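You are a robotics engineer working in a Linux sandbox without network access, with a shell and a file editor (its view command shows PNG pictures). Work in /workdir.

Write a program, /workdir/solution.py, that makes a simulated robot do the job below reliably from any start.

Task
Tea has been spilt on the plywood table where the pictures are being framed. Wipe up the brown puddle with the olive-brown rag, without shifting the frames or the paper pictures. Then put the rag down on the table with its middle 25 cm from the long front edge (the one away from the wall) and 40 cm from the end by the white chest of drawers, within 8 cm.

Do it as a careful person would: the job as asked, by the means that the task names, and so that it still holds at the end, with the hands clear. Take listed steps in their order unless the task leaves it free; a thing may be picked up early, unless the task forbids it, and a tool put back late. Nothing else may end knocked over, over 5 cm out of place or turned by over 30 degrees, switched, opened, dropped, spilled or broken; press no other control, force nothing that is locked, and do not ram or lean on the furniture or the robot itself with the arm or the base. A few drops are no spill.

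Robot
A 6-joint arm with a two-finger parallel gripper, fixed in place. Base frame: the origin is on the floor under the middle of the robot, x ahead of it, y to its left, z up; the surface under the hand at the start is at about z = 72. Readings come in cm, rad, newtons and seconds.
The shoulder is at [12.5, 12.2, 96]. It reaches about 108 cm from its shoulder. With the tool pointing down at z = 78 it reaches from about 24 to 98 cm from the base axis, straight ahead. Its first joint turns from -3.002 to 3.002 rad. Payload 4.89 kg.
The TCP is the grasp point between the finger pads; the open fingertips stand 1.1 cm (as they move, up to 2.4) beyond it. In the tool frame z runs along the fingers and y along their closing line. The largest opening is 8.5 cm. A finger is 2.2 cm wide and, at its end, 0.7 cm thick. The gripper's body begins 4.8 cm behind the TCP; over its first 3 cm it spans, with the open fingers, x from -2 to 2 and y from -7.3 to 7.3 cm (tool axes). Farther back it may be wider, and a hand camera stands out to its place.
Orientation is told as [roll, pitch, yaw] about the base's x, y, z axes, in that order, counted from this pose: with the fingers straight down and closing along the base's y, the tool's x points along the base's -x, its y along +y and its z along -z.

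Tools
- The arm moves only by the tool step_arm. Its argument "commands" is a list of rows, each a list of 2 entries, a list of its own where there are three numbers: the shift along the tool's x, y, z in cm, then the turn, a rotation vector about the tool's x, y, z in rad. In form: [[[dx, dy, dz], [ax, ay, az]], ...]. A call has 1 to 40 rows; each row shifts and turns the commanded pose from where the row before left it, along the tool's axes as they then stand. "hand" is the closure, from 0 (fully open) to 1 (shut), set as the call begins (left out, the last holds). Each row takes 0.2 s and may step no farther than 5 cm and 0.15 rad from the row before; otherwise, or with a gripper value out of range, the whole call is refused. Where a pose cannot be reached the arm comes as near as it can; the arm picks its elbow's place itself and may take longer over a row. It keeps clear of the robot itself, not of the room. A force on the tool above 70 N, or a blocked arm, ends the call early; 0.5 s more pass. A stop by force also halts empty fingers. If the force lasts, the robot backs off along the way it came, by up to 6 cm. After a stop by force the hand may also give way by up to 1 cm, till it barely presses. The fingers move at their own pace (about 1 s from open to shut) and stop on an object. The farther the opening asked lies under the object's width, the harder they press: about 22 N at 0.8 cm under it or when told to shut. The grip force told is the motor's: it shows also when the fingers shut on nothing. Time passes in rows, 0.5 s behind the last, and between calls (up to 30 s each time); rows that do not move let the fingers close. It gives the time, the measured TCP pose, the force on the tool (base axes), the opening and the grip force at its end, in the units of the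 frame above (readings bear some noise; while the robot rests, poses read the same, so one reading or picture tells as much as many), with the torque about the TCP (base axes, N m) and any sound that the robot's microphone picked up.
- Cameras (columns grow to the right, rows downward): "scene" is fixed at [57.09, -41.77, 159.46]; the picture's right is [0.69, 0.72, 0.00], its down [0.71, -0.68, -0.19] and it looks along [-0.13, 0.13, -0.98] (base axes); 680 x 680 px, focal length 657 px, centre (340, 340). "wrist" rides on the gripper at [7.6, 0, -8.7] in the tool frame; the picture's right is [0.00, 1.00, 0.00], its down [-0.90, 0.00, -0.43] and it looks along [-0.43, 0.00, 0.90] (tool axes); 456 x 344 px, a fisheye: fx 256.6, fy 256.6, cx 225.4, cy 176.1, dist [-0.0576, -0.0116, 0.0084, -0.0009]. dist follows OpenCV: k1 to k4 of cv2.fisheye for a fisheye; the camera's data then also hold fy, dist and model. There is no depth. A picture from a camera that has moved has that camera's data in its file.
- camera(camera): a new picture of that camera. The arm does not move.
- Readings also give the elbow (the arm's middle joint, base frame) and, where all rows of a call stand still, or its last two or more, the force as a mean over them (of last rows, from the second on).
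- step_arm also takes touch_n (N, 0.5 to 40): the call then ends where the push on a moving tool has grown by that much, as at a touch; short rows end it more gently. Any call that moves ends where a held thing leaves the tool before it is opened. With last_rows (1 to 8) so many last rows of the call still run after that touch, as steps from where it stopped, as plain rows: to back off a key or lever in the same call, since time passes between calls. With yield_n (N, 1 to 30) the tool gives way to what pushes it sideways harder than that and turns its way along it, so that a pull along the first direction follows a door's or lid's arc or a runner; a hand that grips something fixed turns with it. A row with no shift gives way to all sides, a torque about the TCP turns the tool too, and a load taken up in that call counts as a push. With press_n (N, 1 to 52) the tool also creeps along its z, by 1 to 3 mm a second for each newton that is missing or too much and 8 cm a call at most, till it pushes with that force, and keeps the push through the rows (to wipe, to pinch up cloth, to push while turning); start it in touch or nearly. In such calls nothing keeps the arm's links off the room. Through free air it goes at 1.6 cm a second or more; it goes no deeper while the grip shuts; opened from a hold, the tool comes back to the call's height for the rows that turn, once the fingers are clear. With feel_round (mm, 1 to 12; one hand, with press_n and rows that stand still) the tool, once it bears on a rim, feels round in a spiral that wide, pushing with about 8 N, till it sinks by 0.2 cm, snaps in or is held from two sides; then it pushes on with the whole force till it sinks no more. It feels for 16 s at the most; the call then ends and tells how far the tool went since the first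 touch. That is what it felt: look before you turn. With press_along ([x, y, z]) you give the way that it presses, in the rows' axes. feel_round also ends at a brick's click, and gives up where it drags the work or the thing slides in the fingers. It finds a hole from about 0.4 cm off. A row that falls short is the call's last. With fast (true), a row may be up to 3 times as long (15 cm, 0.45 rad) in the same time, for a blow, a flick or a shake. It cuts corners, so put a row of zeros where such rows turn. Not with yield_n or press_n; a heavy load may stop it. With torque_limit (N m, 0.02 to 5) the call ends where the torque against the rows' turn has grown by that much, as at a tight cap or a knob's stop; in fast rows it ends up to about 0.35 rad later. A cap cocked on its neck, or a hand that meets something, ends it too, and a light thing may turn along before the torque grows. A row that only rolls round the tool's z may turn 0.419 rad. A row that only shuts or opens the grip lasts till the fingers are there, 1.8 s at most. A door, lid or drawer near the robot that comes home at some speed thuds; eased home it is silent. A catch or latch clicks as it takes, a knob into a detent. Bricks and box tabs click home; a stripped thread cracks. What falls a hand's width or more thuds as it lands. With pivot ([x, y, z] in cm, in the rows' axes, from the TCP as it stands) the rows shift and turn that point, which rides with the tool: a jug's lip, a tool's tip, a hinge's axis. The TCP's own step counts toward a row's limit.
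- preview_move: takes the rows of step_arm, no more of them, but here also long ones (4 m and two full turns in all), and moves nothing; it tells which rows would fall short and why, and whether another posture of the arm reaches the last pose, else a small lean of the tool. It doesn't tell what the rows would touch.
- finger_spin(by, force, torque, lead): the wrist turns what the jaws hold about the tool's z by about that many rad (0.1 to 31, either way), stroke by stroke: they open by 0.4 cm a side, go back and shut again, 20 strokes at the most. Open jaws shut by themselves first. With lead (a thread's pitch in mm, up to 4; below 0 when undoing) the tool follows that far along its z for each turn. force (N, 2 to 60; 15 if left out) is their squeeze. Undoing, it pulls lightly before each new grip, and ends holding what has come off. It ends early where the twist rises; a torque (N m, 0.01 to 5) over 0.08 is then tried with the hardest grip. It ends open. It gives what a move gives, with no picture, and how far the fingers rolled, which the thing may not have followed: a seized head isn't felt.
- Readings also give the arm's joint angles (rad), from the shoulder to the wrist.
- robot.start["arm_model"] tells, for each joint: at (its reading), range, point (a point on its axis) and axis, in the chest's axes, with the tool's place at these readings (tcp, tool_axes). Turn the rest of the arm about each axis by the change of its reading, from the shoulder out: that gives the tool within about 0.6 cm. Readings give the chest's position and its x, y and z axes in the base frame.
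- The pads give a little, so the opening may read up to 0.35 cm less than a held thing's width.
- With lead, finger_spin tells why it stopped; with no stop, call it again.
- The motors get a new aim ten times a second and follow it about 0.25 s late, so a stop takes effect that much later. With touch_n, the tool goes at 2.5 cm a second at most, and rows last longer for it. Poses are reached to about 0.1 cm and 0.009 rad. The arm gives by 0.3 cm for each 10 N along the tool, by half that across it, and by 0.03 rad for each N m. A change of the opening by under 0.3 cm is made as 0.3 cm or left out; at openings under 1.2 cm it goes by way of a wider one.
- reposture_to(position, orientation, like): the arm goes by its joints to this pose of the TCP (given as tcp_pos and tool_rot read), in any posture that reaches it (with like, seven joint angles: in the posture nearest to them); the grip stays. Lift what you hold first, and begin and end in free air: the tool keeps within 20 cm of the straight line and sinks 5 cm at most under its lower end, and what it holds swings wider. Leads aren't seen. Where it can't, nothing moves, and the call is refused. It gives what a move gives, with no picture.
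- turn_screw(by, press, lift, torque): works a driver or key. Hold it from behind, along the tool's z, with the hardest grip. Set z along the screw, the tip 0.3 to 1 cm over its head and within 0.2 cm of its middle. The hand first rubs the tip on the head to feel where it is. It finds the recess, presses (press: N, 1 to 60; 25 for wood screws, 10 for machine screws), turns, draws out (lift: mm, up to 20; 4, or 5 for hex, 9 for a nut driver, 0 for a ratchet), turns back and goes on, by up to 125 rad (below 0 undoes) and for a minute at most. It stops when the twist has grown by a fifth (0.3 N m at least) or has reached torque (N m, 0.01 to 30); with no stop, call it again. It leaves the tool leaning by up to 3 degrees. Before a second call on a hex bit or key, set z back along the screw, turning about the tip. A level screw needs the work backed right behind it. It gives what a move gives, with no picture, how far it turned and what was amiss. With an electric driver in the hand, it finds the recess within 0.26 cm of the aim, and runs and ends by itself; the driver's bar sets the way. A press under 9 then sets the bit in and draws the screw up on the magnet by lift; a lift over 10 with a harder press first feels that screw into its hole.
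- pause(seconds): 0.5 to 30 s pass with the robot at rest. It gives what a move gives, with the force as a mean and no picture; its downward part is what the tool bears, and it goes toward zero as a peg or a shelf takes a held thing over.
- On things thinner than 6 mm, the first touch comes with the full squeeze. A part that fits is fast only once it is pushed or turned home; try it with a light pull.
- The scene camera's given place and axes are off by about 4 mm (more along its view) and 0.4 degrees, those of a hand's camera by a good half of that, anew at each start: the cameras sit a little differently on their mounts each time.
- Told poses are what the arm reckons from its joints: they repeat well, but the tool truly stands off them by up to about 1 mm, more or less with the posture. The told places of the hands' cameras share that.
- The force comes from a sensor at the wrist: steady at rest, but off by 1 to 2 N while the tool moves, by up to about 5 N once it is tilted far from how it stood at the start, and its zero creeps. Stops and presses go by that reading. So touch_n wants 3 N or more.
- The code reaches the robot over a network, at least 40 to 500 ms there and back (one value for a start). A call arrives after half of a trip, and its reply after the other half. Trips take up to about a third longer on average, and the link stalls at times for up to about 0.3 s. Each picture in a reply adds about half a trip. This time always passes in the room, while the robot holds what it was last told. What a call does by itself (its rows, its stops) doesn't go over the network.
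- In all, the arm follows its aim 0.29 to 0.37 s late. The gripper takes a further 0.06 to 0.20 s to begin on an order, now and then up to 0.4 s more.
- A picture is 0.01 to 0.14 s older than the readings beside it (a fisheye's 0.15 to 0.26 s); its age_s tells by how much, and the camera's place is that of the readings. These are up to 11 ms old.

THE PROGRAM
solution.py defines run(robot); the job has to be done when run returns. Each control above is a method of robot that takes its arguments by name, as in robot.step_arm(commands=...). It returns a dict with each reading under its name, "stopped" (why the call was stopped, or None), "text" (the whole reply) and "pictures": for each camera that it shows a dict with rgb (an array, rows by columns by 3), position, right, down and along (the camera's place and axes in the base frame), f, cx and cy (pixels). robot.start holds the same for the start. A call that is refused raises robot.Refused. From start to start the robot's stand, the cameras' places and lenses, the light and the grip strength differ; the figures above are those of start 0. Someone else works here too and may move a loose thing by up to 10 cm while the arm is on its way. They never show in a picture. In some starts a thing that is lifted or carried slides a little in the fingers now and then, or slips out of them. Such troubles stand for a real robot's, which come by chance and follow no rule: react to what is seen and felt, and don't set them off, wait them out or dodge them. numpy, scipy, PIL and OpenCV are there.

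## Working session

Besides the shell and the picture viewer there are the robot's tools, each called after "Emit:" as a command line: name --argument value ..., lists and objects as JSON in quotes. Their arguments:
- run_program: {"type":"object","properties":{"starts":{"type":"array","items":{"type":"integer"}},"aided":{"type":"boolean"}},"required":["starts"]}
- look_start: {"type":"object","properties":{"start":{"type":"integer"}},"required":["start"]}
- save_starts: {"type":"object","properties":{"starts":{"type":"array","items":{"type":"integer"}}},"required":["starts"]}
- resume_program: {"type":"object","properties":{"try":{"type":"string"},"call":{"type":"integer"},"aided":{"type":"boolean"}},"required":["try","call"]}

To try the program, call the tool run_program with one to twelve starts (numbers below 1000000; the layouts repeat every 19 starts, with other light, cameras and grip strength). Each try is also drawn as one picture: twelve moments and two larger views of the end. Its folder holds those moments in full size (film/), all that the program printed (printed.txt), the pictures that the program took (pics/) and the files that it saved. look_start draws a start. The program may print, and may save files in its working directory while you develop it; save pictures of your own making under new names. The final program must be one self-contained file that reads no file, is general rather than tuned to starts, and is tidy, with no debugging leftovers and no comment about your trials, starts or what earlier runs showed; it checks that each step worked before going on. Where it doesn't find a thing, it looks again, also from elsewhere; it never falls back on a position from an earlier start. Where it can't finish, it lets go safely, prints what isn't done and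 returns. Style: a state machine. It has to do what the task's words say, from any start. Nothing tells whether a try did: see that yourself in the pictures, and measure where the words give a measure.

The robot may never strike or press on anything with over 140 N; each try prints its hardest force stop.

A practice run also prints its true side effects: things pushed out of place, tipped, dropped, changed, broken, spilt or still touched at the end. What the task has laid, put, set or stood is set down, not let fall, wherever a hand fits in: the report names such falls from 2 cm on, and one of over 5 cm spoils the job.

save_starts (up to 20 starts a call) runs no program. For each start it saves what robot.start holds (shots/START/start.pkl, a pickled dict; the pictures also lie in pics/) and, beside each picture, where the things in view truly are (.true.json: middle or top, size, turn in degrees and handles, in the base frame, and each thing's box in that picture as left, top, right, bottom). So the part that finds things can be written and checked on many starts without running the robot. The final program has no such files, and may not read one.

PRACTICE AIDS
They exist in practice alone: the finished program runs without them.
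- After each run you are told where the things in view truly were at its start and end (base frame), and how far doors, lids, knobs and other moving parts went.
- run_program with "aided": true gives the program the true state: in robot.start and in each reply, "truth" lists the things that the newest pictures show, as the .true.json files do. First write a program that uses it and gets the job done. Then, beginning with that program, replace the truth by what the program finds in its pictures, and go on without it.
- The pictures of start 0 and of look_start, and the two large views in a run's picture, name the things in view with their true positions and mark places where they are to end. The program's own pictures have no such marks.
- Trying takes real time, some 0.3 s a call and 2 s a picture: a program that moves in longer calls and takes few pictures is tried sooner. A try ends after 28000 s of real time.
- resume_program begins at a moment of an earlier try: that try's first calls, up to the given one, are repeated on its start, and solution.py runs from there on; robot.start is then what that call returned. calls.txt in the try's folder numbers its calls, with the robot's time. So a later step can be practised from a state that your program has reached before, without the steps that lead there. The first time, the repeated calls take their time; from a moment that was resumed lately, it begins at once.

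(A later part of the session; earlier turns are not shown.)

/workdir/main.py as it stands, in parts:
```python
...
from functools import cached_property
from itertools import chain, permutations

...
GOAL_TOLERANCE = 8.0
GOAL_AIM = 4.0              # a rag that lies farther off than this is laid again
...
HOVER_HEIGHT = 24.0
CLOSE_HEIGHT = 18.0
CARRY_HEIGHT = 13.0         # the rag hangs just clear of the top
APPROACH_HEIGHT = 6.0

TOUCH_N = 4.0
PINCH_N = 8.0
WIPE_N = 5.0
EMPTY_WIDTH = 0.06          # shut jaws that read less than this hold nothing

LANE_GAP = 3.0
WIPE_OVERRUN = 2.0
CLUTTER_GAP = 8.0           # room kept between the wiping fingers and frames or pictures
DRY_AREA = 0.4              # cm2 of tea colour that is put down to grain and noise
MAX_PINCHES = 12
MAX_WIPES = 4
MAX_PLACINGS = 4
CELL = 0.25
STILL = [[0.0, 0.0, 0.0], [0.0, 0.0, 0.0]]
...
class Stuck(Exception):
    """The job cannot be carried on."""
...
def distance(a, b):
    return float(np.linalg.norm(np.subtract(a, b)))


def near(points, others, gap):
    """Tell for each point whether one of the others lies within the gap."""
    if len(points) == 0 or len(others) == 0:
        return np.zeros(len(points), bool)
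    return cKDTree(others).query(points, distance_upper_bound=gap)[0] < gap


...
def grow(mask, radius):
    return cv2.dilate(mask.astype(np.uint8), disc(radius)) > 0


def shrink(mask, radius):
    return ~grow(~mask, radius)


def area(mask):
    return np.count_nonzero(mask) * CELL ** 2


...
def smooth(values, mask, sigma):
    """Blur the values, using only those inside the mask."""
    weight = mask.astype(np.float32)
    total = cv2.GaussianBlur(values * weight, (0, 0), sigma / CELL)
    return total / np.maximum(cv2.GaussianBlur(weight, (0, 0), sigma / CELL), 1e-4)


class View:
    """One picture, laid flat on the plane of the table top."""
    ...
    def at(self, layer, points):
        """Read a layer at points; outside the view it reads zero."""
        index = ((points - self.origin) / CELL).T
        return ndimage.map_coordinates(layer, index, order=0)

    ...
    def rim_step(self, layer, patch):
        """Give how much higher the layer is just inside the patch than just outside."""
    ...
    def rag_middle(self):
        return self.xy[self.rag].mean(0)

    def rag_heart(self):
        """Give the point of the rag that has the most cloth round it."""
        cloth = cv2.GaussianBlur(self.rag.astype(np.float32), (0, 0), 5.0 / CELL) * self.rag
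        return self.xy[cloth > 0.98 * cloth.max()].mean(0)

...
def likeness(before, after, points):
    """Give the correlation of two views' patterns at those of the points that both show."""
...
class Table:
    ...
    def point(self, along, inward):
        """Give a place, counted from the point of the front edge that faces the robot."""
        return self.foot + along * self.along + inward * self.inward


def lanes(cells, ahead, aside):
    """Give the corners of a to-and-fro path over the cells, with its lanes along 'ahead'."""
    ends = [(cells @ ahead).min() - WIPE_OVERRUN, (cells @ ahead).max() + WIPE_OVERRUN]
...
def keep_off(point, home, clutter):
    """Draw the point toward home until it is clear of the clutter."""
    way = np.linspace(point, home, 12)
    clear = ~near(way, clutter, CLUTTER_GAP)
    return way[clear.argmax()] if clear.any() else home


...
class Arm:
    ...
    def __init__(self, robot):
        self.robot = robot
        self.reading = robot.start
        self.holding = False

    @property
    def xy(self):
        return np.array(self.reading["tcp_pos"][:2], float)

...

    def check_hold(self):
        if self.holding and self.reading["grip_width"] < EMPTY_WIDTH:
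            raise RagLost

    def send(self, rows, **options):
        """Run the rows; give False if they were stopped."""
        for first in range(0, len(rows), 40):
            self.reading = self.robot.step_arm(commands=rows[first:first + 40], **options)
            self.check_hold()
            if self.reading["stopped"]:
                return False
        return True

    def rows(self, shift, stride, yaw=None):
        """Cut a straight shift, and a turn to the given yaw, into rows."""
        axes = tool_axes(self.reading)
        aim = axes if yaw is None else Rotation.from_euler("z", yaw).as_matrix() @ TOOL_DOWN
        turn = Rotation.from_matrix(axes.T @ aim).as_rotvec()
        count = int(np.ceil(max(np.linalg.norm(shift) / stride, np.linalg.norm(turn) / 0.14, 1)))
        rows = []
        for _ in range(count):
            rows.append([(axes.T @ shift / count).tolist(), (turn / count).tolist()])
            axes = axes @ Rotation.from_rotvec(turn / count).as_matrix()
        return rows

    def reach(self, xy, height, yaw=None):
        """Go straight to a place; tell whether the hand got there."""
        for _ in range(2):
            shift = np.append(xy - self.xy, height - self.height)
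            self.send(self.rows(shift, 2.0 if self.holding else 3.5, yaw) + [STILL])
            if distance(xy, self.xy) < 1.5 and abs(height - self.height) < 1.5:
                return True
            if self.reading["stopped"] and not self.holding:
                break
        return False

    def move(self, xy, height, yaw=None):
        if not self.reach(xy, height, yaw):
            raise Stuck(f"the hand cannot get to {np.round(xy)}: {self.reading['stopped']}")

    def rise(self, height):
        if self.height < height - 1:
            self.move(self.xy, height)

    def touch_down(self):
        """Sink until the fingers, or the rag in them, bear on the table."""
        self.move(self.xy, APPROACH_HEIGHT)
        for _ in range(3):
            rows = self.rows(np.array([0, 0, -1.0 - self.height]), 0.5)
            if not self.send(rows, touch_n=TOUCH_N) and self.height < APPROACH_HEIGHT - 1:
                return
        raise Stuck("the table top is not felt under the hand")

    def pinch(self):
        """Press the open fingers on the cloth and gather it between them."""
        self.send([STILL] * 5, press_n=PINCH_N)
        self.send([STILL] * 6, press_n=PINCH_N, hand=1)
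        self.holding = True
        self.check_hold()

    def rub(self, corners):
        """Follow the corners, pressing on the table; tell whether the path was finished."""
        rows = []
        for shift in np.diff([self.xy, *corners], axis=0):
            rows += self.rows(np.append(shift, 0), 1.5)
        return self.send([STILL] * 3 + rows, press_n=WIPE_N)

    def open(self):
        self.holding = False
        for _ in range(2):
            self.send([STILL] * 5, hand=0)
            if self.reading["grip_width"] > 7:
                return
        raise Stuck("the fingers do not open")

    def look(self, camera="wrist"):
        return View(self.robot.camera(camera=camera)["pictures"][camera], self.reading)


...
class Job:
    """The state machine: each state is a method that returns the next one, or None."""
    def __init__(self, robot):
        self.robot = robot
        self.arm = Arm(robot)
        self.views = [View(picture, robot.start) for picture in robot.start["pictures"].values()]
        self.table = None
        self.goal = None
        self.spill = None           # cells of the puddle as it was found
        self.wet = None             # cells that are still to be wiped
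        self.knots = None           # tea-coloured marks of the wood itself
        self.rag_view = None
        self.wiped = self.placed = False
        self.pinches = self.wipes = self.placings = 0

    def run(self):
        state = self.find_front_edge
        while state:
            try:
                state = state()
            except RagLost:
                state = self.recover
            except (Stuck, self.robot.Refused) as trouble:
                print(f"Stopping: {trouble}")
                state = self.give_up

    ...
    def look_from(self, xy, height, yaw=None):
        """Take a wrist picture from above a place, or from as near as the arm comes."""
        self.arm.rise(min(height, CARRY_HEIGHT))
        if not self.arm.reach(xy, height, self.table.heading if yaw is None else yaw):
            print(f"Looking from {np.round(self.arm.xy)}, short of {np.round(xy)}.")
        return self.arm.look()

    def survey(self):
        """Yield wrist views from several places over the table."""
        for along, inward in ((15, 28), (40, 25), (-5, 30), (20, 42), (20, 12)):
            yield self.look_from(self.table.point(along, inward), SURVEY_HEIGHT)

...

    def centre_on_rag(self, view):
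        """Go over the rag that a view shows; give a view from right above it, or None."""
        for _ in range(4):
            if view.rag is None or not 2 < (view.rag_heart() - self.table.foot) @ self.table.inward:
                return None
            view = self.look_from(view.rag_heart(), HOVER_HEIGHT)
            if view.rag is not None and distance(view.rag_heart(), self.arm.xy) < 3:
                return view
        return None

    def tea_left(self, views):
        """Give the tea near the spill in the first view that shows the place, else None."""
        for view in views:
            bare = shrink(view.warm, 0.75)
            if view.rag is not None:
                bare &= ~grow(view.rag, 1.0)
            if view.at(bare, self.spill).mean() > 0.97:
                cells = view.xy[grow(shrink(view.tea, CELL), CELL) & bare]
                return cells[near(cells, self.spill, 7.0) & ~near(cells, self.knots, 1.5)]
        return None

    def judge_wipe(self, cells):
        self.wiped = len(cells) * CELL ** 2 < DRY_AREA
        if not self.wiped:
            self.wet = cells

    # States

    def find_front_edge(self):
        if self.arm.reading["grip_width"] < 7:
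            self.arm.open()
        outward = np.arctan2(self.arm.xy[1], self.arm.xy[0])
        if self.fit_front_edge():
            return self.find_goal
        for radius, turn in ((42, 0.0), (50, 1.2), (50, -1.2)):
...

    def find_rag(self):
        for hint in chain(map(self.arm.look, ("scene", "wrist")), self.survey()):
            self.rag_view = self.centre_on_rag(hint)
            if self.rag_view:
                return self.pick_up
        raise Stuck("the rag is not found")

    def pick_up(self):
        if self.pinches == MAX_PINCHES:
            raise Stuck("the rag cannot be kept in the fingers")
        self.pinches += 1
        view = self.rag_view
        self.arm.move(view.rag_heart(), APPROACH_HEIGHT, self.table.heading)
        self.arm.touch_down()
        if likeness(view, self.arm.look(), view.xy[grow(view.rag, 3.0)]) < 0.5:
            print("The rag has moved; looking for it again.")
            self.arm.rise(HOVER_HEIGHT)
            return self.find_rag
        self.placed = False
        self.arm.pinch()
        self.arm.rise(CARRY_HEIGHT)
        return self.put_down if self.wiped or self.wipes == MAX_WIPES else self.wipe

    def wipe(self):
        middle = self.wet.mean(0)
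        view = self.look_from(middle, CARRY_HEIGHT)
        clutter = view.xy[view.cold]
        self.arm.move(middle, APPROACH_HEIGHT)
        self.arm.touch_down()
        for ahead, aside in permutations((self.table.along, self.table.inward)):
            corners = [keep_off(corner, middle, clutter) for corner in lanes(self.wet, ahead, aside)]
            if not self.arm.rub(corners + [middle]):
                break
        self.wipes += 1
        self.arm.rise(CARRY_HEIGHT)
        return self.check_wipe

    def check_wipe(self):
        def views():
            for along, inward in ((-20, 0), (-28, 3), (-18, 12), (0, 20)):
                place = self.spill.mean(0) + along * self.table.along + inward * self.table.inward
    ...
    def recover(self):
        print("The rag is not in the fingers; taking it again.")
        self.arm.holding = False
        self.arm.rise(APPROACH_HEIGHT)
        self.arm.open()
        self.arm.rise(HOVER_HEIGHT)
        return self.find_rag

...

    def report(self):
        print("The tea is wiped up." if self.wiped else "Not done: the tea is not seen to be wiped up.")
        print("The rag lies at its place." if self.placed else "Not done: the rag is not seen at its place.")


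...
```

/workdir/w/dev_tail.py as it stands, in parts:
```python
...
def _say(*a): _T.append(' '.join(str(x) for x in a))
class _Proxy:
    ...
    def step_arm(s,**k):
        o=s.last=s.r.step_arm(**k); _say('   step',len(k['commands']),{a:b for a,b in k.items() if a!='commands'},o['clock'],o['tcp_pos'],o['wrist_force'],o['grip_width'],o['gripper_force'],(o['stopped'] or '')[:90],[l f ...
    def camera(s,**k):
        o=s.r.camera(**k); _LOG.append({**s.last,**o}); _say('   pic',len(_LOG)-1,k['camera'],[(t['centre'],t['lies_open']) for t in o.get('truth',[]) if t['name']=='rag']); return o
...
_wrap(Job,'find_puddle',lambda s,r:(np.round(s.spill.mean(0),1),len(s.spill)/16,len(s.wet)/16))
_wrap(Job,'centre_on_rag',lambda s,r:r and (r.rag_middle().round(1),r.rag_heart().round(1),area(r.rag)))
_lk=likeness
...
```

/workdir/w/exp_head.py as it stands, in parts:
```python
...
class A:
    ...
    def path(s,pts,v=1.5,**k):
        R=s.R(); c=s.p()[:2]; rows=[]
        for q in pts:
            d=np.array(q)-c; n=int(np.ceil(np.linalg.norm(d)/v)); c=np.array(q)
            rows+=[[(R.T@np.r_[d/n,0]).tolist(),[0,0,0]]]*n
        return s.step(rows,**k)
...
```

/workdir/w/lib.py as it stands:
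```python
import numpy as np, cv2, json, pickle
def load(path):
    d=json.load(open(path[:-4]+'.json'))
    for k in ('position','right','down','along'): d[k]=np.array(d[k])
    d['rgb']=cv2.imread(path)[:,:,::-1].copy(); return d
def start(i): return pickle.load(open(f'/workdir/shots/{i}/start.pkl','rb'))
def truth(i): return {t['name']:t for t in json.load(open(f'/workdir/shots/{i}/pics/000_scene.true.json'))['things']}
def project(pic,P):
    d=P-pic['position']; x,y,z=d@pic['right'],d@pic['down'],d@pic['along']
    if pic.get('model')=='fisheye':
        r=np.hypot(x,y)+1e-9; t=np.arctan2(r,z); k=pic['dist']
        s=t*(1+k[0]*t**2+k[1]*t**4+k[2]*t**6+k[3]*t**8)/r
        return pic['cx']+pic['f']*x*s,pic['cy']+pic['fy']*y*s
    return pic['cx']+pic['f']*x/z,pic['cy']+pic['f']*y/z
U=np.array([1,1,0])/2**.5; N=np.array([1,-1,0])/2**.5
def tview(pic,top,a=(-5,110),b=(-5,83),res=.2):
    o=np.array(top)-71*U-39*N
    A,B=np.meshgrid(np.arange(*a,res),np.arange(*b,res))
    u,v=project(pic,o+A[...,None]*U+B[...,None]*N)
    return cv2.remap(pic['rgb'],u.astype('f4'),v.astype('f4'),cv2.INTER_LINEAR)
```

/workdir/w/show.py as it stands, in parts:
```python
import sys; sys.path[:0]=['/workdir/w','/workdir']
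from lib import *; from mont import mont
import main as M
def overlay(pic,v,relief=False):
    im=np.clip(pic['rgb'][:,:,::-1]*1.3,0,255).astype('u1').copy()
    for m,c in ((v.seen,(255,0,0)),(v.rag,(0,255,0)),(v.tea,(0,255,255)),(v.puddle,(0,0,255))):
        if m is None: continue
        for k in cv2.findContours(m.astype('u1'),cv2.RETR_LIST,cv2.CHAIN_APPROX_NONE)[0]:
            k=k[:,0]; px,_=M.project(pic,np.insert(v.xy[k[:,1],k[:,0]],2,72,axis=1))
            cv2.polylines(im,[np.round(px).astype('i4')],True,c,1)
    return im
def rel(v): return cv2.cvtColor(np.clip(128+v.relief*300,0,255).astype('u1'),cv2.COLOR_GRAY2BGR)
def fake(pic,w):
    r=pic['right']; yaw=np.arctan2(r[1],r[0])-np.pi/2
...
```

View /workdir/w/a.png

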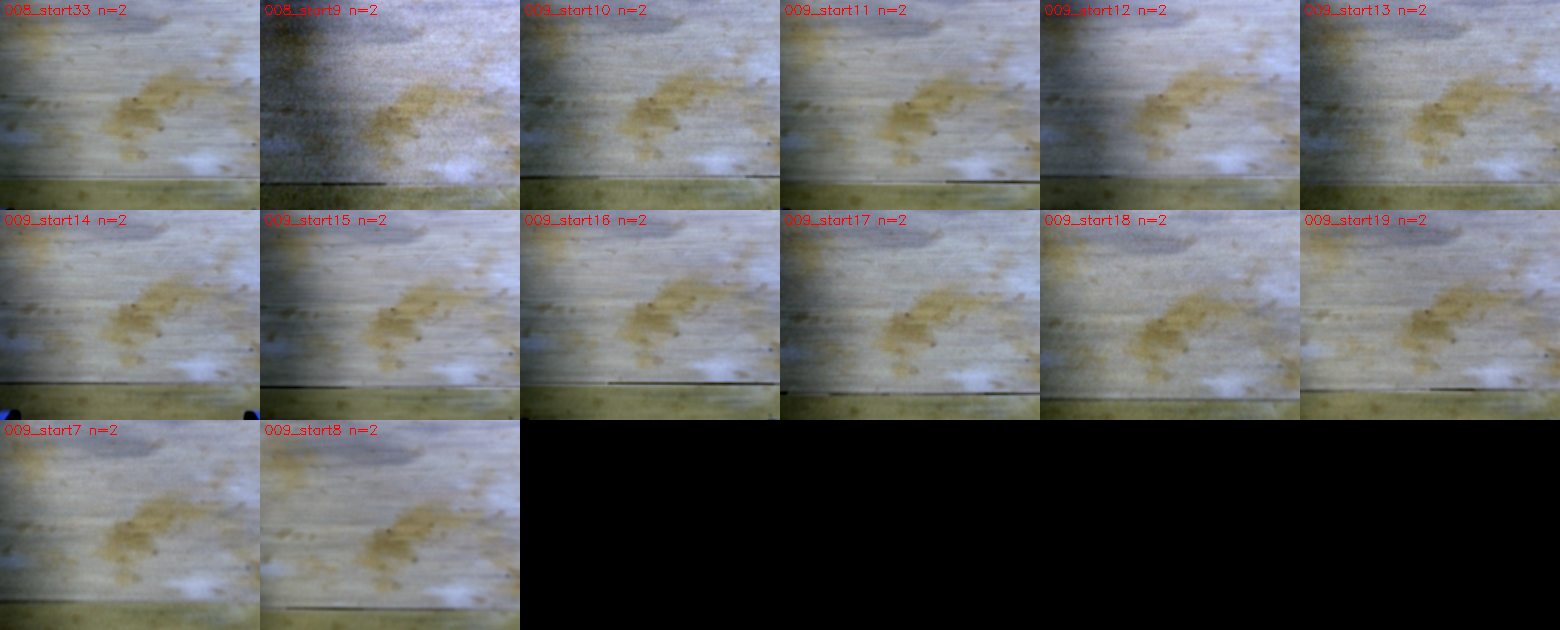

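```bash
cd /workdir; python3 - <<'EOF'
s=open('main.py').read()
def rep(a,b):
    global s
    assert s.count(a)==1,(s.count(a),a)
    s=s.replace(a,b)
def between(a,b,new):
    global s
    i=s.index(a); j=s.index(b,i); s=s[:i]+new+s[j:]
rep("EMPTY_WIDTH = 0.06 ","EMPTY_WIDTH = 0.12 ")
rep("APPROACH_HEIGHT = 6.0\n","APPROACH_HEIGHT = 6.0\nLOW_HEIGHT = 4.5            # any cloth in the fingers rests on the top\n")
between("    def check_hold(self):","    def rows(self",'''    def send(self, rows, **options):
        """Run the rows; give False if they were stopped. Raises RagLost on an empty grip."""
        for first in range(0, len(rows), 40):
            self.reading = self.robot.step_arm(commands=rows[first:first + 40], **options)
            self.stopped = self.reading["stopped"]
            if self.holding and self.stopped:
                self.reading = self.robot.pause(seconds=0.5)    # emptied fingers shut meanwhile
            if self.holding and self.reading["grip_width"] < EMPTY_WIDTH:
                raise RagLost
            if self.stopped:
                return False
        return True

''')
rep("        self.reading = robot.start\n","        self.reading = robot.start\n        self.stopped = None\n")
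rep('''if self.reading["stopped"] and not self.holding:''','''if self.stopped and not self.holding:''')
rep("{self.reading['stopped']}","{self.stopped}")
rep('''    def touch_down(self):
        """Sink until the fingers, or the rag in them, bear on the table."""
        self.move(self.xy, APPROACH_HEIGHT)''','''    def touch_down(self, xy):
        """Sink at a place until the fingers, or the rag in them, bear on the table."""
        self.move(xy, APPROACH_HEIGHT)''')
rep("        self.rag_view = None\n","        self.rag_view = None        # the latest view from right above the rag\n        self.doubted = []           # places where the rag looked different from close by\n")
between("    def centre_on_rag","    def tea_left",'''    def locate_rag(self):
        """Find the rag and hover right above it; give the view from there."""
        for view in chain(map(self.arm.look, ("wrist", "scene")), self.survey()):
            for _ in range(4):
                if view.rag is None or not self.table.is_behind_front(view.rag_heart()):
                    break
                view = self.look_from(view.rag_heart(), HOVER_HEIGHT)
                if view.rag is not None and distance(view.rag_heart(), self.arm.xy) < 3:
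                    return view
        raise Stuck("the rag is not found")

    def carry_to(self, xy):
        """Carry the rag to a place and see that it hangs there; give that view."""
        self.arm.move(xy, CARRY_HEIGHT, self.table.heading)
        view = self.arm.look()
        if view.rag is None or not near(view.xy[view.rag], [xy], 6.0).any():
            raise RagLost
        return view

''')
rep('''        return self.foot + along * self.along + inward * self.inward
''','''        return self.foot + along * self.along + inward * self.inward

    def is_behind_front(self, point):
        return (point - self.foot) @ self.inward > 2.0
''')
between("    def judge_wipe","    # States",'''    def judge_wipe(self, views):
        """Note what is left to wipe; tell whether any of the views showed the place."""
        cells = self.tea_left(views)
        if cells is None:
            return False
        self.wiped = len(cells) * CELL ** 2 < DRY_AREA
        if not self.wiped:
            self.wet = cells
        return True

    def wants_wipe(self):
        return not self.wiped and self.wipes < MAX_WIPES

''')
between("    def find_rag(self)","    def report(self)",'''    def find_rag(self):
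        self.rag_view = self.locate_rag()
        return self.pick_up

    def pick_up(self):
        if self.pinches == MAX_PINCHES:
            raise Stuck("the rag cannot be kept in the fingers")
        self.pinches += 1
        view, heart = self.rag_view, self.rag_view.rag_heart()
        self.arm.touch_down(heart)
        unchanged = likeness(view, self.arm.look(), view.xy[grow(view.rag, 3.0)]) > 0.5
        if not unchanged and not near([heart], self.doubted, 2.0).any():
            print("The rag may have moved; looking again.")
            self.doubted.append(heart)
            self.arm.rise(HOVER_HEIGHT)
            return self.find_rag
        self.placed = False
        self.arm.pinch()
        self.arm.rise(CARRY_HEIGHT)
        return self.wipe if self.wants_wipe() else self.put_down

    def wipe(self):
        middle = self.wet.mean(0)
        view = self.carry_to(middle)
        clutter = view.xy[view.cold]
        self.arm.touch_down(middle)
        for ahead, aside in permutations((self.table.along, self.table.inward)):
            corners = [keep_off(corner, middle, clutter) for corner in lanes(self.wet, ahead, aside)]
            if not self.arm.rub(corners + [middle]):
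                break
        self.wipes += 1
        self.arm.rise(CARRY_HEIGHT)
        return self.check_wipe

    def check_wipe(self):
        def views():
            for along, inward in ((-20, 0), (-28, 3), (-18, 12)):
                place = self.spill.mean(0) + along * self.table.along + inward * self.table.inward
                yield self.look_from(place, CARRY_HEIGHT)
                yield self.arm.look("scene")

        if not self.judge_wipe(views()) or not self.wants_wipe():
            return self.put_down
        return self.wipe if self.wipes == 1 else self.regrip

    def put_down(self):
        self.arm.move(self.goal, CARRY_HEIGHT, self.table.heading)
        self.arm.touch_down(self.goal)
        self.arm.open()
        self.placings += 1
        self.arm.rise(HOVER_HEIGHT)
        return self.check_result

    def check_result(self):
        def views():
            yield self.look_from(self.spill.mean(0), CLOSE_HEIGHT)
            yield self.look_from(self.spill.mean(0) + 10 * self.table.along, HOVER_HEIGHT)

        self.judge_wipe(views())
        self.arm.move(self.goal, HOVER_HEIGHT)
        self.rag_view = self.locate_rag()
        miss = distance(self.rag_view.rag_middle(), self.goal)
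        self.placed = miss < GOAL_TOLERANCE
        if (self.wants_wipe() or miss > GOAL_AIM) and self.placings < MAX_PLACINGS:
            return self.pick_up
        return self.report

    def regrip(self):
        """Let go close over the table, in case some cloth is still in the fingers."""
        self.arm.holding = False
        self.arm.reach(self.arm.xy, LOW_HEIGHT)
        self.arm.open()
        self.arm.rise(HOVER_HEIGHT)
        return self.find_rag

    def give_up(self):
        if self.arm.holding:
            with suppress(Stuck, RagLost, self.robot.Refused):
                self.arm.touch_down(self.arm.xy)
        with suppress(Stuck, self.robot.Refused):
            self.arm.open()
            self.arm.rise(HOVER_HEIGHT)
        return self.report

''')
rep("                state = self.recover\n",'''                print("The rag is not in the fingers; taking it again.")
                state = self.regrip
''')
open('main.py','w').write(s)
s=open('w/dev_tail.py').read()
s=s.replace(' recover ',' regrip ').replace("'centre_on_rag'","'locate_rag'").replace("    def camera(s","    def pause(s,**k): return s.r.pause(**k)\n    def camera(s")
open('w/dev_tail.py','w').write(s)
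EOF
cat > w/faults.py <<'EOF'

_X=__XS__
def run(robot):
    k=int(np.argmin([distance(x,robot.start['tcp_pos']) for x in _X])); F=__FS__[k]; _say('FAULT',F); print('fault',F)
    P=_Proxy(robot)
    if F=='blind':
        for p in P.start['pictures'].values(): p['rgb']=p['rgb']*0
        cam=P.camera
        def c2(**k):
            o=cam(**k)
            if k['camera']=='scene': o['pictures']['scene']['rgb']=o['pictures']['scene']['rgb']*0
            return o
        P.camera=c2
    j=Job(P); a=j.arm
    def drop():
        P.step_arm(commands=[STILL]*5,hand=.6); a.reading=P.step_arm(commands=[STILL]*5,hand=1)
    def once(obj,name,f):
        g=getattr(obj,name)
        def h(*x,**k):
            setattr(obj,name,g); return f(g,*x,**k)
        setattr(obj,name,h)
    if F=='drop_carry': once(j,'wipe',lambda g:(a.move((a.xy+3*j.wet.mean(0))/4,CARRY_HEIGHT),drop(),g())[-1])
    if F=='drop_lift': once(j,'check_wipe',lambda g:(drop(),g())[-1])
    if F=='drop_goal': once(j,'put_down',lambda g:(drop(),g())[-1])
    if F=='moved':
        def f(g):
            d=7*j.table.along-4*j.table.inward; j.rag_view.origin=j.rag_view.origin+d; j.rag_view.xy=j.rag_view.xy+d; return g()
        once(j,'pick_up',f)
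    if F=='edge':
        def f(g):
            h=j.rag_view.rag_heart()+5*j.table.along-7*j.table.inward; j.rag_view.rag_heart=lambda:h; return g()
        once(j,'pick_up',f)
    if F=='partial':
        def f(g):
            m=j.wet.mean(0); j.wet=(j.wet-m)*.1+m-8*j.table.along; return g()
        once(j,'wipe',f)
    if F=='misplace':
        def f(g):
            G=j.goal; j.goal=G+9*j.table.inward-5*j.table.along; r=g(); j.goal=G; return r
        once(j,'put_down',f)
    try: j.run()
    finally:
        open('log.txt','w').write('\n'.join(_T)+'\n'); _pk.dump(_LOG,open('log.pkl','wb'))
EOF
cat > w/mkf.py <<'EOF'
import sys; sys.path[:0]=['/workdir/w']
from lib import *
pairs=[a.split(':') for a in sys.argv[1:]]
f=open('w/faults.py').read().replace('__XS__',repr([start(int(i))['tcp_pos'] for i,_ in pairs])).replace('__FS__',repr([n for _,n in pairs]))
open('solution.py','w').write(open('main.py').read()+open('w/dev_tail.py').read()+f)
EOF
python3 w/mkf.py 20:drop_carry 21:drop_lift 22:drop_goal 23:moved 24:edge 25:partial 26:misplace 27:blind; python3 -c "import solution"
python3 - <<'EOF'
import sys,glob; sys.path[:0]=['w']
from show import *
o=[]
for d in sorted(glob.glob('runs/00[89]_*')):
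    L=pickle.load(open(d+'/log.pkl','rb')); V=lambda r:M.View(r['pictures']['wrist'],r)
    r=[r for r in L if r['grip_width']<1 and 'wrist' in r['pictures']][0]; v=V(r)
    a,b=[V(r) for r in L if abs(r['tcp_pos'][2]-90)<1 and 'wrist' in r['pictures']]
    c=a.xy[M.shrink(a.puddle,.75)]; sm=lambda w:w.at(M.smooth(w.warmth,w.warm,.25),c)
    cold=np.linalg.norm(v.xy[v.cold]-r['tcp_pos'][:2],axis=1).min() if v.cold.any() else 99
    print(d[9:],'held:',v.rag is not None and (round(np.linalg.norm(v.xy[v.rag]-r['tcp_pos'][:2],axis=1).min(),1).item(),int(M.area(v.rag)),*[round(v.rim_step(l,v.rag),2) for l in (v.light,v.redness,v.warmth)]),'clutter',round(cold,1),'grain through tea',round(np.corrcoef(sm(a),sm(b))[0,1],2))
EOF
```

```text
start33 held: (0.1, 147, -0.46, -0.04, 0.07) clutter 25.1 grain through tea 0.97
start9 held: (0.1, 154, -0.47, -0.03, 0.11) clutter 23.9 grain through tea 0.96
start10 held: (0.1, 138, -0.46, -0.03, 0.09) clutter 24.4 grain through tea 0.97
start11 held: (0.1, 144, -0.53, -0.03, 0.1) clutter 24.8 grain through tea 0.97
start12 held: (0.1, 169, -0.54, -0.02, 0.11) clutter 25.3 grain through tea 0.98
start13 held: (0.2, 128, -0.39, -0.04, 0.08) clutter 24.7 grain through tea 0.96
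start14 held: (0.1, 134, -0.51, -0.03, 0.06) clutter 24.4 grain through tea 0.96
start15 held: (0.1, 128, -0.56, -0.03, 0.1) clutter 23.9 grain through tea 0.97
start16 held: (0.1, 162, -0.52, -0.03, 0.12) clutter 25.5 grain through tea 0.96
start17 held: (0.1, 128, -0.29, -0.03, 0.09) clutter 25.8 grain through tea 0.97
start18 held: (0.0, 169, -0.53, -0.03, 0.13) clutter 24.8 grain through tea 0.96
start19 held: (0.1, 122, -0.53, -0.03, 0.1) clutter 24.7 grain through tea 0.97
start7 held: (0.0, 139, -0.45, -0.03, 0.07) clutter 24.6 grain through tea 0.96
start8 held: (0.1, 120, -0.54, -0.03, 0.08) clutter 25.7 grain through tea 0.97
```

```bash
cd /workdir; python3 - <<'EOF'
s=open('main.py').read()
def rep(a,b):
    global s
    assert s.count(a)==1,(s.count(a),a)
    s=s.replace(a,b)
rep('''        if view.rag is None or not near(view.xy[view.rag], [xy], 6.0).any():
            raise RagLost
''','''        hanging = view.rag is not None and near(view.xy[view.rag], [xy], 6.0).any()
        if not hanging and not self.grip_overruled:
            self.grip_overruled = True
            raise RagLost
''')
rep("        self.wiped = self.placed = False\n","        self.grip_overruled = False  # a picture may overrule the grip's reading once\n        self.wiped = self.placed = False\n")
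open('main.py','w').write(s)
EOF
python3 w/mkf.py 20:drop_carry 21:drop_lift 22:drop_goal 23:moved 24:edge 25:partial 26:misplace 27:blind; python3 -c "import solution"
```

```text
(no output)
```

Emit:
run_program --starts '[20,21,22,23,24,25,26,27]' --aided true

```text
start 20: the program crashed; ended at 22 s after 14 calls; force stops 0; side effects: rag is still touched; rag was laid on the spill, not wiped over it; picture: runs/010_start20/film.png
truly, at the start (base frame, cm): rag middle [62.6, -49.9, 72.2], its own corners [[63.5, -36.1, 72.1], [60.0, -36.9, 72.3], [74.6, -52.8, 72.4], [75.8, -53.1, 72.1]], 50% lying open; plywood table top [72.1, -33.9, 72.0], turned -135.0 degrees
truly, at the end (base frame, cm): rag middle [62.4, -50.2, 73.0], its own corners [[63.1, -38.5, 72.1], [59.8, -38.9, 72.3], [72.9, -53.8, 72.7], [73.9, -54.1, 72.1]], 34% lying open; plywood table top [72.1, -33.9, 72.0], turned -135.0 degrees; picture frame middle [92.9, -53.8, 83.4], turned -143.0 degrees; white frame pane middle [93.1, -54.1, 83.1], turned -143.0 degrees; two pickups picture middle [93.1, -54.2, 83.1], its own corners [[97.3, -45.8, 73.0], [83.9, -55.7, 73.0], [89.0, -62.6, 93.2], [102.4, -52.7, 93.2]], 41% lying open
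fault drop_carry
Traceback (most recent call last):
  File "solution.py", line 736, in run
    try: j.run()
         ~~~~~^^
  File "solution.py", line 462, in run
    state = state()
  File "solution.py", line 680, in h
    r=g(self,*a,**k)
  File "solution.py", line 589, in pick_up
    self.arm.pinch()
    ~~~~~~~~~~~~~~^^
  File "solution.py", line 417, in pinch
    self.check_hold()
    ^^^^^^^^^^^^^^^
AttributeError: 'Arm' object has no attribute 'check_hold'

start 21: the program crashed; ended at 26 s after 14 calls; force stops 0; side effects: rag is still touched; rag was laid on the spill, not wiped over it; picture: runs/010_start21/film.png
truly, at the start (base frame, cm): rag middle [69.6, -49.9, 72.2], its own corners [[70.5, -36.1, 72.1], [67.1, -36.9, 72.3], [81.7, -52.8, 72.4], [82.9, -53.1, 72.1]], 50% lying open; plywood table top [79.2, -33.9, 72.0], turned -135.0 degrees
truly, at the end (base frame, cm): rag middle [69.4, -50.1, 73.0], its own corners [[70.1, -38.5, 72.1], [66.7, -38.9, 72.4], [80.0, -53.7, 72.8], [81.0, -54.0, 72.1]], 33% lying open; plywood table top [79.2, -33.9, 72.0], turned -135.0 degrees; picture frame middle [99.9, -53.8, 83.4], turned -143.0 degrees; white frame pane middle [100.2, -54.1, 83.1], turned -143.0 degrees; two pickups picture middle [100.2, -54.2, 83.1], its own corners [[104.4, -45.8, 73.0], [91.0, -55.7, 73.0], [96.1, -62.6, 93.2], [109.5, -52.7, 93.2]], 41% lying open
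fault drop_lift
Traceback (most recent call last):
  File "solution.py", line 736, in run
    try: j.run()
         ~~~~~^^
  File "solution.py", line 462, in run
    state = state()
  File "solution.py", line 680, in h
    r=g(self,*a,**k)
  File "solution.py", line 589, in pick_up
    self.arm.pinch()
    ~~~~~~~~~~~~~~^^
  File "solution.py", line 417, in pinch
    self.check_hold()
    ^^^^^^^^^^^^^^^
AttributeError: 'Arm' object has no attribute 'check_hold'

start 22: the program crashed; ended at 27 s after 14 calls; force stops 0; side effects: rag is still touched; rag was laid on the spill, not wiped over it; picture: runs/010_start22/film.png
truly, at the start (base frame, cm): rag middle [66.1, -46.3, 72.2], its own corners [[67.0, -32.6, 72.1], [63.6, -33.3, 72.3], [78.2, -49.2, 72.4], [79.4, -49.6, 72.1]], 50% lying open; plywood table top [75.7, -30.4, 72.0], turned -135.0 degrees
truly, at the end (base frame, cm): rag middle [66.1, -46.3, 73.1], its own corners [[66.2, -34.9, 72.1], [62.9, -35.4, 72.3], [76.2, -50.4, 73.1], [77.3, -51.0, 72.1]], 31% lying open; plywood table top [75.7, -30.4, 72.0], turned -135.0 degrees; picture frame middle [96.4, -50.3, 83.4], turned -143.0 degrees; white frame pane middle [96.6, -50.6, 83.1], turned -143.0 degrees; two pickups picture middle [96.7, -50.7, 83.1], its own corners [[100.8, -42.3, 73.0], [87.4, -52.2, 73.0], [92.5, -59.1, 93.2], [105.9, -49.2, 93.2]], 41% lying open
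fault drop_goal
Traceback (most recent call last):
  File "solution.py", line 736, in run
    try: j.run()
         ~~~~~^^
  File "solution.py", line 462, in run
    state = state()
  File "solution.py", line 680, in h
    r=g(self,*a,**k)
  File "solution.py", line 589, in pick_up
    self.arm.pinch()
    ~~~~~~~~~~~~~~^^
  File "solution.py", line 417, in pinch
    self.check_hold()
    ^^^^^^^^^^^^^^^
AttributeError: 'Arm' object has no attribute 'check_hold'

start 23: the program crashed; ended at 39 s after 21 calls; force stops 0; side effects: rag is still touched; rag was laid on the spill, not wiped over it; picture: runs/010_start23/film.png
truly, at the start (base frame, cm): rag middle [69.6, -42.8, 72.2], its own corners [[70.5, -29.0, 72.1], [67.1, -29.8, 72.3], [81.7, -45.7, 72.4], [82.9, -46.1, 72.1]], 50% lying open; plywood table top [79.2, -26.9, 72.0], turned -135.0 degrees
truly, at the end (base frame, cm): rag middle [69.7, -42.8, 73.0], its own corners [[70.1, -31.3, 72.1], [66.8, -31.7, 72.3], [80.0, -46.6, 72.7], [81.1, -47.1, 72.1]], 32% lying open; plywood table top [79.2, -26.9, 72.0], turned -135.0 degrees; picture frame middle [99.9, -46.8, 83.4], turned -143.0 degrees; white frame pane middle [100.2, -47.1, 83.1], turned -143.0 degrees; two pickups picture middle [100.2, -47.1, 83.1], its own corners [[104.4, -38.8, 73.0], [91.0, -48.7, 73.0], [96.1, -55.5, 93.2], [109.5, -45.6, 93.2]], 41% lying open
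fault moved
The rag may have moved; looking again.
Traceback (most recent call last):
  File "solution.py", line 736, in run
    try: j.run()
         ~~~~~^^
  File "solution.py", line 462, in run
    state = state()
  File "solution.py", line 680, in h
    r=g(self,*a,**k)
  File "solution.py", line 589, in pick_up
    self.arm.pinch()
    ~~~~~~~~~~~~~~^^
  File "solution.py", line 417, in pinch
    self.check_hold()
    ^^^^^^^^^^^^^^^
AttributeError: 'Arm' object has no attribute 'check_hold'

start 24: the program crashed; ended at 24 s after 14 calls; force stops 0; side effects: rag is still touched; rag was laid on the spill, not wiped over it; picture: runs/010_start24/film.png
truly, at the start (base frame, cm): rag middle [62.6, -49.9, 72.2], its own corners [[63.5, -36.1, 72.1], [60.0, -36.9, 72.3], [74.6, -52.8, 72.4], [75.8, -53.1, 72.1]], 50% lying open; plywood table top [72.1, -33.9, 72.0], turned -135.0 degrees
truly, at the end (base frame, cm): rag middle [63.4, -48.5, 72.6], its own corners [[60.6, -39.1, 72.1], [59.3, -39.4, 77.2], [75.1, -53.1, 72.6], [76.2, -53.3, 72.1]], 41% lying open; plywood table top [72.1, -33.9, 72.0], turned -135.0 degrees; picture frame middle [92.9, -53.8, 83.4], turned -143.0 degrees; spotted backing board middle [95.8, -18.0, 72.4], turned 48.0 degrees; large picture frame middle [95.8, -18.0, 72.7], turned 48.0 degrees; grey frame glass middle [95.8, -18.0, 72.7], turned 48.0 degrees
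fault edge
Traceback (most recent call last):
  File "solution.py", line 736, in run
    try: j.run()
         ~~~~~^^
  File "solution.py", line 462, in run
    state = state()
  File "solution.py", line 715, in h
    setattr(obj,name,g); return f(g,*x,**k)
                                ~^^^^^^^^^^
  File "solution.py", line 726, in f
    h=j.rag_view.rag_heart()+5*j.table.along-7*j.table.inward; j.rag_view.rag_heart=lambda:h; return g()
                                                                                                     ~^^
  File "solution.py", line 680, in h
    r=g(self,*a,**k)
  File "solution.py", line 589, in pick_up
    self.arm.pinch()
    ~~~~~~~~~~~~~~^^
  File "solution.py", line 417, in pinch
    self.check_hold()
    ^^^^^^^^^^^^^^^
AttributeError: 'Arm' object has no attribute 'check_hold'

start 25: the program crashed; ended at 25 s after 14 calls; force stops 0; side effects: rag is still touched; rag was laid on the spill, not wiped over it; picture: runs/010_start25/film.png
truly, at the start (base frame, cm): rag middle [69.6, -49.9, 72.2], its own corners [[70.5, -36.1, 72.1], [67.1, -36.9, 72.3], [81.7, -52.8, 72.4], [82.9, -53.1, 72.1]], 50% lying open; plywood table top [79.2, -33.9, 72.0], turned -135.0 degrees
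truly, at the end (base frame, cm): rag middle [69.6, -50.1, 73.1], its own corners [[70.1, -38.4, 72.1], [66.8, -38.8, 72.3], [79.9, -53.9, 72.7], [80.9, -53.9, 72.1]], 33% lying open; plywood table top [79.2, -33.9, 72.0], turned -135.0 degrees; picture frame middle [99.9, -53.8, 83.4], turned -143.0 degrees; white frame pane middle [100.2, -54.1, 83.1], turned -143.0 degrees; two pickups picture middle [100.2, -54.2, 83.1], its own corners [[104.4, -45.8, 73.0], [91.0, -55.7, 73.0], [96.1, -62.6, 93.2], [109.5, -52.7, 93.2]], 41% lying open
fault partial
Traceback (most recent call last):
  File "solution.py", line 736, in run
    try: j.run()
         ~~~~~^^
  File "solution.py", line 462, in run
    state = state()
  File "solution.py", line 680, in h
    r=g(self,*a,**k)
  File "solution.py", line 589, in pick_up
    self.arm.pinch()
    ~~~~~~~~~~~~~~^^
  File "solution.py", line 417, in pinch
    self.check_hold()
    ^^^^^^^^^^^^^^^
AttributeError: 'Arm' object has no attribute 'check_hold'

start 26: the program crashed; ended at 24 s after 14 calls; force stops 0; side effects: rag is still touched; rag was laid on the spill, not wiped over it; picture: runs/010_start26/film.png
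truly, at the start (base frame, cm): rag middle [66.1, -46.3, 72.2], its own corners [[67.0, -32.6, 72.1], [63.6, -33.3, 72.3], [78.2, -49.2, 72.4], [79.4, -49.6, 72.1]], 50% lying open; plywood table top [75.7, -30.4, 72.0], turned -135.0 degrees
truly, at the end (base frame, cm): rag middle [65.9, -46.6, 73.1], its own corners [[66.6, -35.0, 72.1], [63.3, -35.3, 72.3], [76.4, -50.2, 72.7], [77.4, -50.6, 72.1]], 33% lying open; plywood table top [75.7, -30.4, 72.0], turned -135.0 degrees; picture frame middle [96.4, -50.3, 83.4], turned -143.0 degrees; white frame pane middle [96.6, -50.6, 83.1], turned -143.0 degrees; two pickups picture middle [96.7, -50.7, 83.1], its own corners [[100.8, -42.3, 73.0], [87.4, -52.2, 73.0], [92.5, -59.1, 93.2], [105.9, -49.2, 93.2]], 41% lying open
fault misplace
Traceback (most recent call last):
  File "solution.py", line 736, in run
    try: j.run()
         ~~~~~^^
  File "solution.py", line 462, in run
    state = state()
  File "solution.py", line 680, in h
    r=g(self,*a,**k)
  File "solution.py", line 589, in pick_up
    self.arm.pinch()
    ~~~~~~~~~~~~~~^^
  File "solution.py", line 417, in pinch
    self.check_hold()
    ^^^^^^^^^^^^^^^
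AttributeError: 'Arm' object has no attribute 'check_hold'

start 27: the program crashed; ended at 25 s after 16 calls; force stops 0; side effects: rag is still touched; rag was laid on the spill, not wiped over it; picture: runs/010_start27/film.png
truly, at the start (base frame, cm): rag middle [69.6, -42.8, 72.2], its own corners [[70.5, -29.0, 72.1], [67.1, -29.8, 72.3], [81.7, -45.7, 72.4], [82.9, -46.1, 72.1]], 50% lying open; plywood table top [79.2, -26.9, 72.0], turned -135.0 degrees
truly, at the end (base frame, cm): rag middle [69.6, -42.9, 73.1], its own corners [[69.4, -31.4, 72.1], [66.1, -32.0, 72.3], [80.1, -46.1, 72.8], [81.2, -46.5, 72.1]], 32% lying open; plywood table top [79.2, -26.9, 72.0], turned -135.0 degrees; picture frame middle [99.9, -46.8, 83.4], turned -143.0 degrees; white frame pane middle [100.2, -47.1, 83.1], turned -143.0 degrees; two pickups picture middle [100.2, -47.1, 83.1], its own corners [[104.4, -38.8, 73.0], [91.0, -48.7, 73.0], [96.1, -55.5, 93.2], [109.5, -45.6, 93.2]], 41% lying open
fault blind
Traceback (most recent call last):
  File "solution.py", line 736, in run
    try: j.run()
         ~~~~~^^
  File "solution.py", line 462, in run
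    state = state()
  File "solution.py", line 680, in h
    r=g(self,*a,**k)
  File "solution.py", line 589, in pick_up
    self.arm.pinch()
    ~~~~~~~~~~~~~~^^
  File "solution.py", line 417, in pinch
    self.check_hold()
    ^^^^^^^^^^^^^^^
AttributeError: 'Arm' object has no attribute 'check_hold'
```

```bash
cd /workdir; cat > w/sum.sh <<'EOF'
for d in "$@"; do echo -n "${d#runs/} "; grep -v "^   " $d/log.txt | sed -E -e 's/array|np.float64|[][()]//g; s/^([a-z_]+) [0-9.]+$/\1/; /find_(goal|front|puddle)/d' | tr -s ' \n' ' '; echo; done
EOF
bash w/sum.sh runs/010_*
```

```text
010_start20 FAULT drop_carry find_rag locate_rag 62.3, -50. , 62.3, -49.9, 366.5 pick_up likeness 0.75 
010_start21 FAULT drop_lift find_rag locate_rag 69.2, -49.9, 69.2, -49.8, 370.4375 pick_up likeness 0.78 
010_start22 FAULT drop_goal find_rag locate_rag 66.2, -46.4, 66.2, -46.3, 370.125 pick_up likeness 0.77 
010_start23 FAULT moved find_rag locate_rag 69.5, -42.7, 69.5, -42.6, 363.125 pick_up likeness -0.04 find_rag locate_rag 69.5, -42.7, 69.5, -42.6, 362.625 pick_up likeness 0.72 
010_start24 FAULT edge find_rag locate_rag 62.2, -49.8, 62.2, -49.7, 370.8125 pick_up likeness 0.78 
010_start25 FAULT partial find_rag locate_rag 69.3, -49.8, 69.3, -49.8, 363.75 pick_up likeness 0.82 
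010_start26 FAULT misplace find_rag locate_rag 65.7, -46.4, 65.8, -46.4, 364.1875 pick_up likeness 0.73 
010_start27 FAULT blind find_rag locate_rag 69.5, -42.8, 69.5, -42.7, 370.0625 pick_up likeness 0.71 
```

```bash
cd /workdir; python3 - <<'EOF'
s=open('main.py').read()
def rep(a,b):
    global s
    assert s.count(a)==1,(s.count(a),a)
    s=s.replace(a,b)
def between(a,b,new):
    global s
    i=s.index(a); j=s.index(b,i); s=s[:i]+new+s[j:]
rep('''        self.send([STILL] * 6, press_n=PINCH_N, hand=1)
        self.holding = True
        self.check_hold()
''','''        self.holding = True
        self.send([STILL] * 6, press_n=PINCH_N, hand=1)
''')
between("    def wipe(self):","        self.wipes += 1",'''    def wipe(self):
        along, inward = self.table.along, self.table.inward
        middle = self.wet.mean(0)
        radius = np.ptp(self.wet @ along) / 2
        clutter = self.rag_view.xy[self.rag_view.cold]
        entry = keep_off(middle - (radius + RUN_UP) * along, middle, clutter)
        view = self.carry_to(entry)
        clutter = np.vstack([clutter, view.xy[view.cold]])
        corners = [middle + (radius + WIPE_OVERRUN) * along,
                   *lanes(self.wet, -along, inward), *lanes(self.wet, -inward, along), middle]
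        self.arm.touch_down(entry)
        self.arm.rub([keep_off(corner, middle, clutter) for corner in corners])
''')
rep('''        """Follow the corners, pressing on the table; tell whether the path was finished."""''','''        """Follow the corners, pressing on the table."""''')
rep("        return self.send([STILL] * 3 + rows, press_n=WIPE_N)","        self.send([STILL] * 3 + rows, press_n=WIPE_N)")
rep("from itertools import chain, permutations","from itertools import chain")
rep("WIPE_OVERRUN = 2.0\n","RUN_UP = 8.0                # the first stroke begins this far before the tea\nWIPE_OVERRUN = 2.0\n")
open('main.py','w').write(s)
EOF
cat > w/lint.py <<'EOF'
import ast,builtins,sys
t=ast.parse(open('/workdir/main.py').read()); C={}
for c in [n for n in t.body if isinstance(n,ast.ClassDef)]:
    C[c.name]={n.name for n in c.body if isinstance(n,ast.FunctionDef)}|{n.attr for n in ast.walk(c) if isinstance(n,ast.Attribute) and isinstance(n.ctx,ast.Store) and ast.unparse(n.value)=='self'}|{x.id for n in c.body if isinstance(n,ast.Assign) for x in n.targets}
used=set()
for c in t.body:
    for n in ast.walk(c):
        if isinstance(n,ast.Attribute):
            if isinstance(n.ctx,ast.Load): used.add(n.attr)
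            k={'self':getattr(c,'name',0),'self.arm':'Arm','self.table':'Table','view':'View','hint':'View','self.rag_view':'View'}.get(ast.unparse(n.value))
            if k and n.attr not in C[k]: print('MISSING',k,n.attr,n.lineno)
D={n.id for n in ast.walk(t) if isinstance(n,ast.Name) and isinstance(n.ctx,ast.Store)}|{n.name for n in ast.walk(t) if isinstance(n,(ast.FunctionDef,ast.ClassDef,ast.ExceptHandler))}|{n.arg for n in ast.walk(t) if isinstance(n,ast.arg)}|{n.asname or n.name for n in ast.walk(t) if isinstance(n,ast.alias)}
L={n.id for n in ast.walk(t) if isinstance(n,ast.Name) and isinstance(n.ctx,ast.Load)}
print('undefined',L-D-set(dir(builtins)),'unused',D-L-used-{None,'_','__init__'})
EOF
python3 w/lint.py; python3 w/mkf.py 20:drop_carry 21:drop_lift 22:drop_goal 23:moved 24:edge 25:partial 26:misplace 27:blind; python3 -c "import solution"
```

```text
undefined set() unused set()
```

Emit:
run_program --starts '[20,25]' --aided true

```text
start 20: the program ran to its end; ended at 122 s after 61 calls; force stops 0; side effects: none; picture: runs/011_start20/film.png
truly, at the start (base frame, cm): rag middle [62.6, -49.9, 72.2], its own corners [[63.5, -36.1, 72.1], [60.0, -36.9, 72.3], [74.6, -52.8, 72.4], [75.8, -53.1, 72.1]], 50% lying open; plywood table top [72.1, -33.9, 72.0], turned -135.0 degrees
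truly, at the end (base frame, cm): rag middle [38.8, -45.3, 74.3], its own corners [[35.9, -39.2, 72.0], [43.5, -41.8, 73.6], [46.6, -48.7, 72.0], [42.7, -50.0, 72.0]], 16% lying open; plywood table top [72.1, -33.9, 72.0], turned -135.0 degrees
fault drop_carry
The rag is not in the fingers; taking it again.
The rag may have moved; looking again.
The tea is wiped up.
The rag lies at its place.

start 25: the program ran to its end; ended at 102 s after 46 calls; force stops 0; side effects: none; picture: runs/011_start25/film.png
truly, at the start (base frame, cm): rag middle [69.6, -49.9, 72.2], its own corners [[70.5, -36.1, 72.1], [67.1, -36.9, 72.3], [81.7, -52.8, 72.4], [82.9, -53.1, 72.1]], 50% lying open; plywood table top [79.2, -33.9, 72.0], turned -135.0 degrees
truly, at the end (base frame, cm): rag middle [47.7, -45.7, 73.4], its own corners [[48.4, -41.9, 74.2], [47.2, -40.1, 72.0], [56.6, -47.2, 72.1], [52.2, -48.4, 72.8]], 25% lying open; plywood table top [79.2, -33.9, 72.0], turned -135.0 degrees
fault partial
The tea is wiped up.
The rag lies at its place.
```

```bash
cd /workdir; bash w/sum.sh runs/011_*
```

```text
011_start20 FAULT drop_carry find_rag locate_rag 62.3, -50. , 62.3, -49.9, 365.5625 pick_up likeness 0.76 wipe regrip find_rag locate_rag 59.5, -29.4, 59.4, -29.2, 184.75 pick_up likeness 0.49 find_rag locate_rag 59.6, -29.6, 59.4, -29.5, 177.6875 pick_up likeness 0.52 wipe check_wipe tea_left 0.0 put_down check_result tea_left 0.0 locate_rag 40.2, -46.2, 40.2, -46.1, 148.3125 report 
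011_start25 FAULT partial find_rag locate_rag 69.3, -49.9, 69.3, -49.8, 364.25 pick_up likeness 0.83 wipe check_wipe tea_left 8.9375 wipe check_wipe tea_left 0.0 put_down check_result tea_left 0.0 locate_rag 48. , -45.7, 48.2, -45.8, 211.25 report 
```

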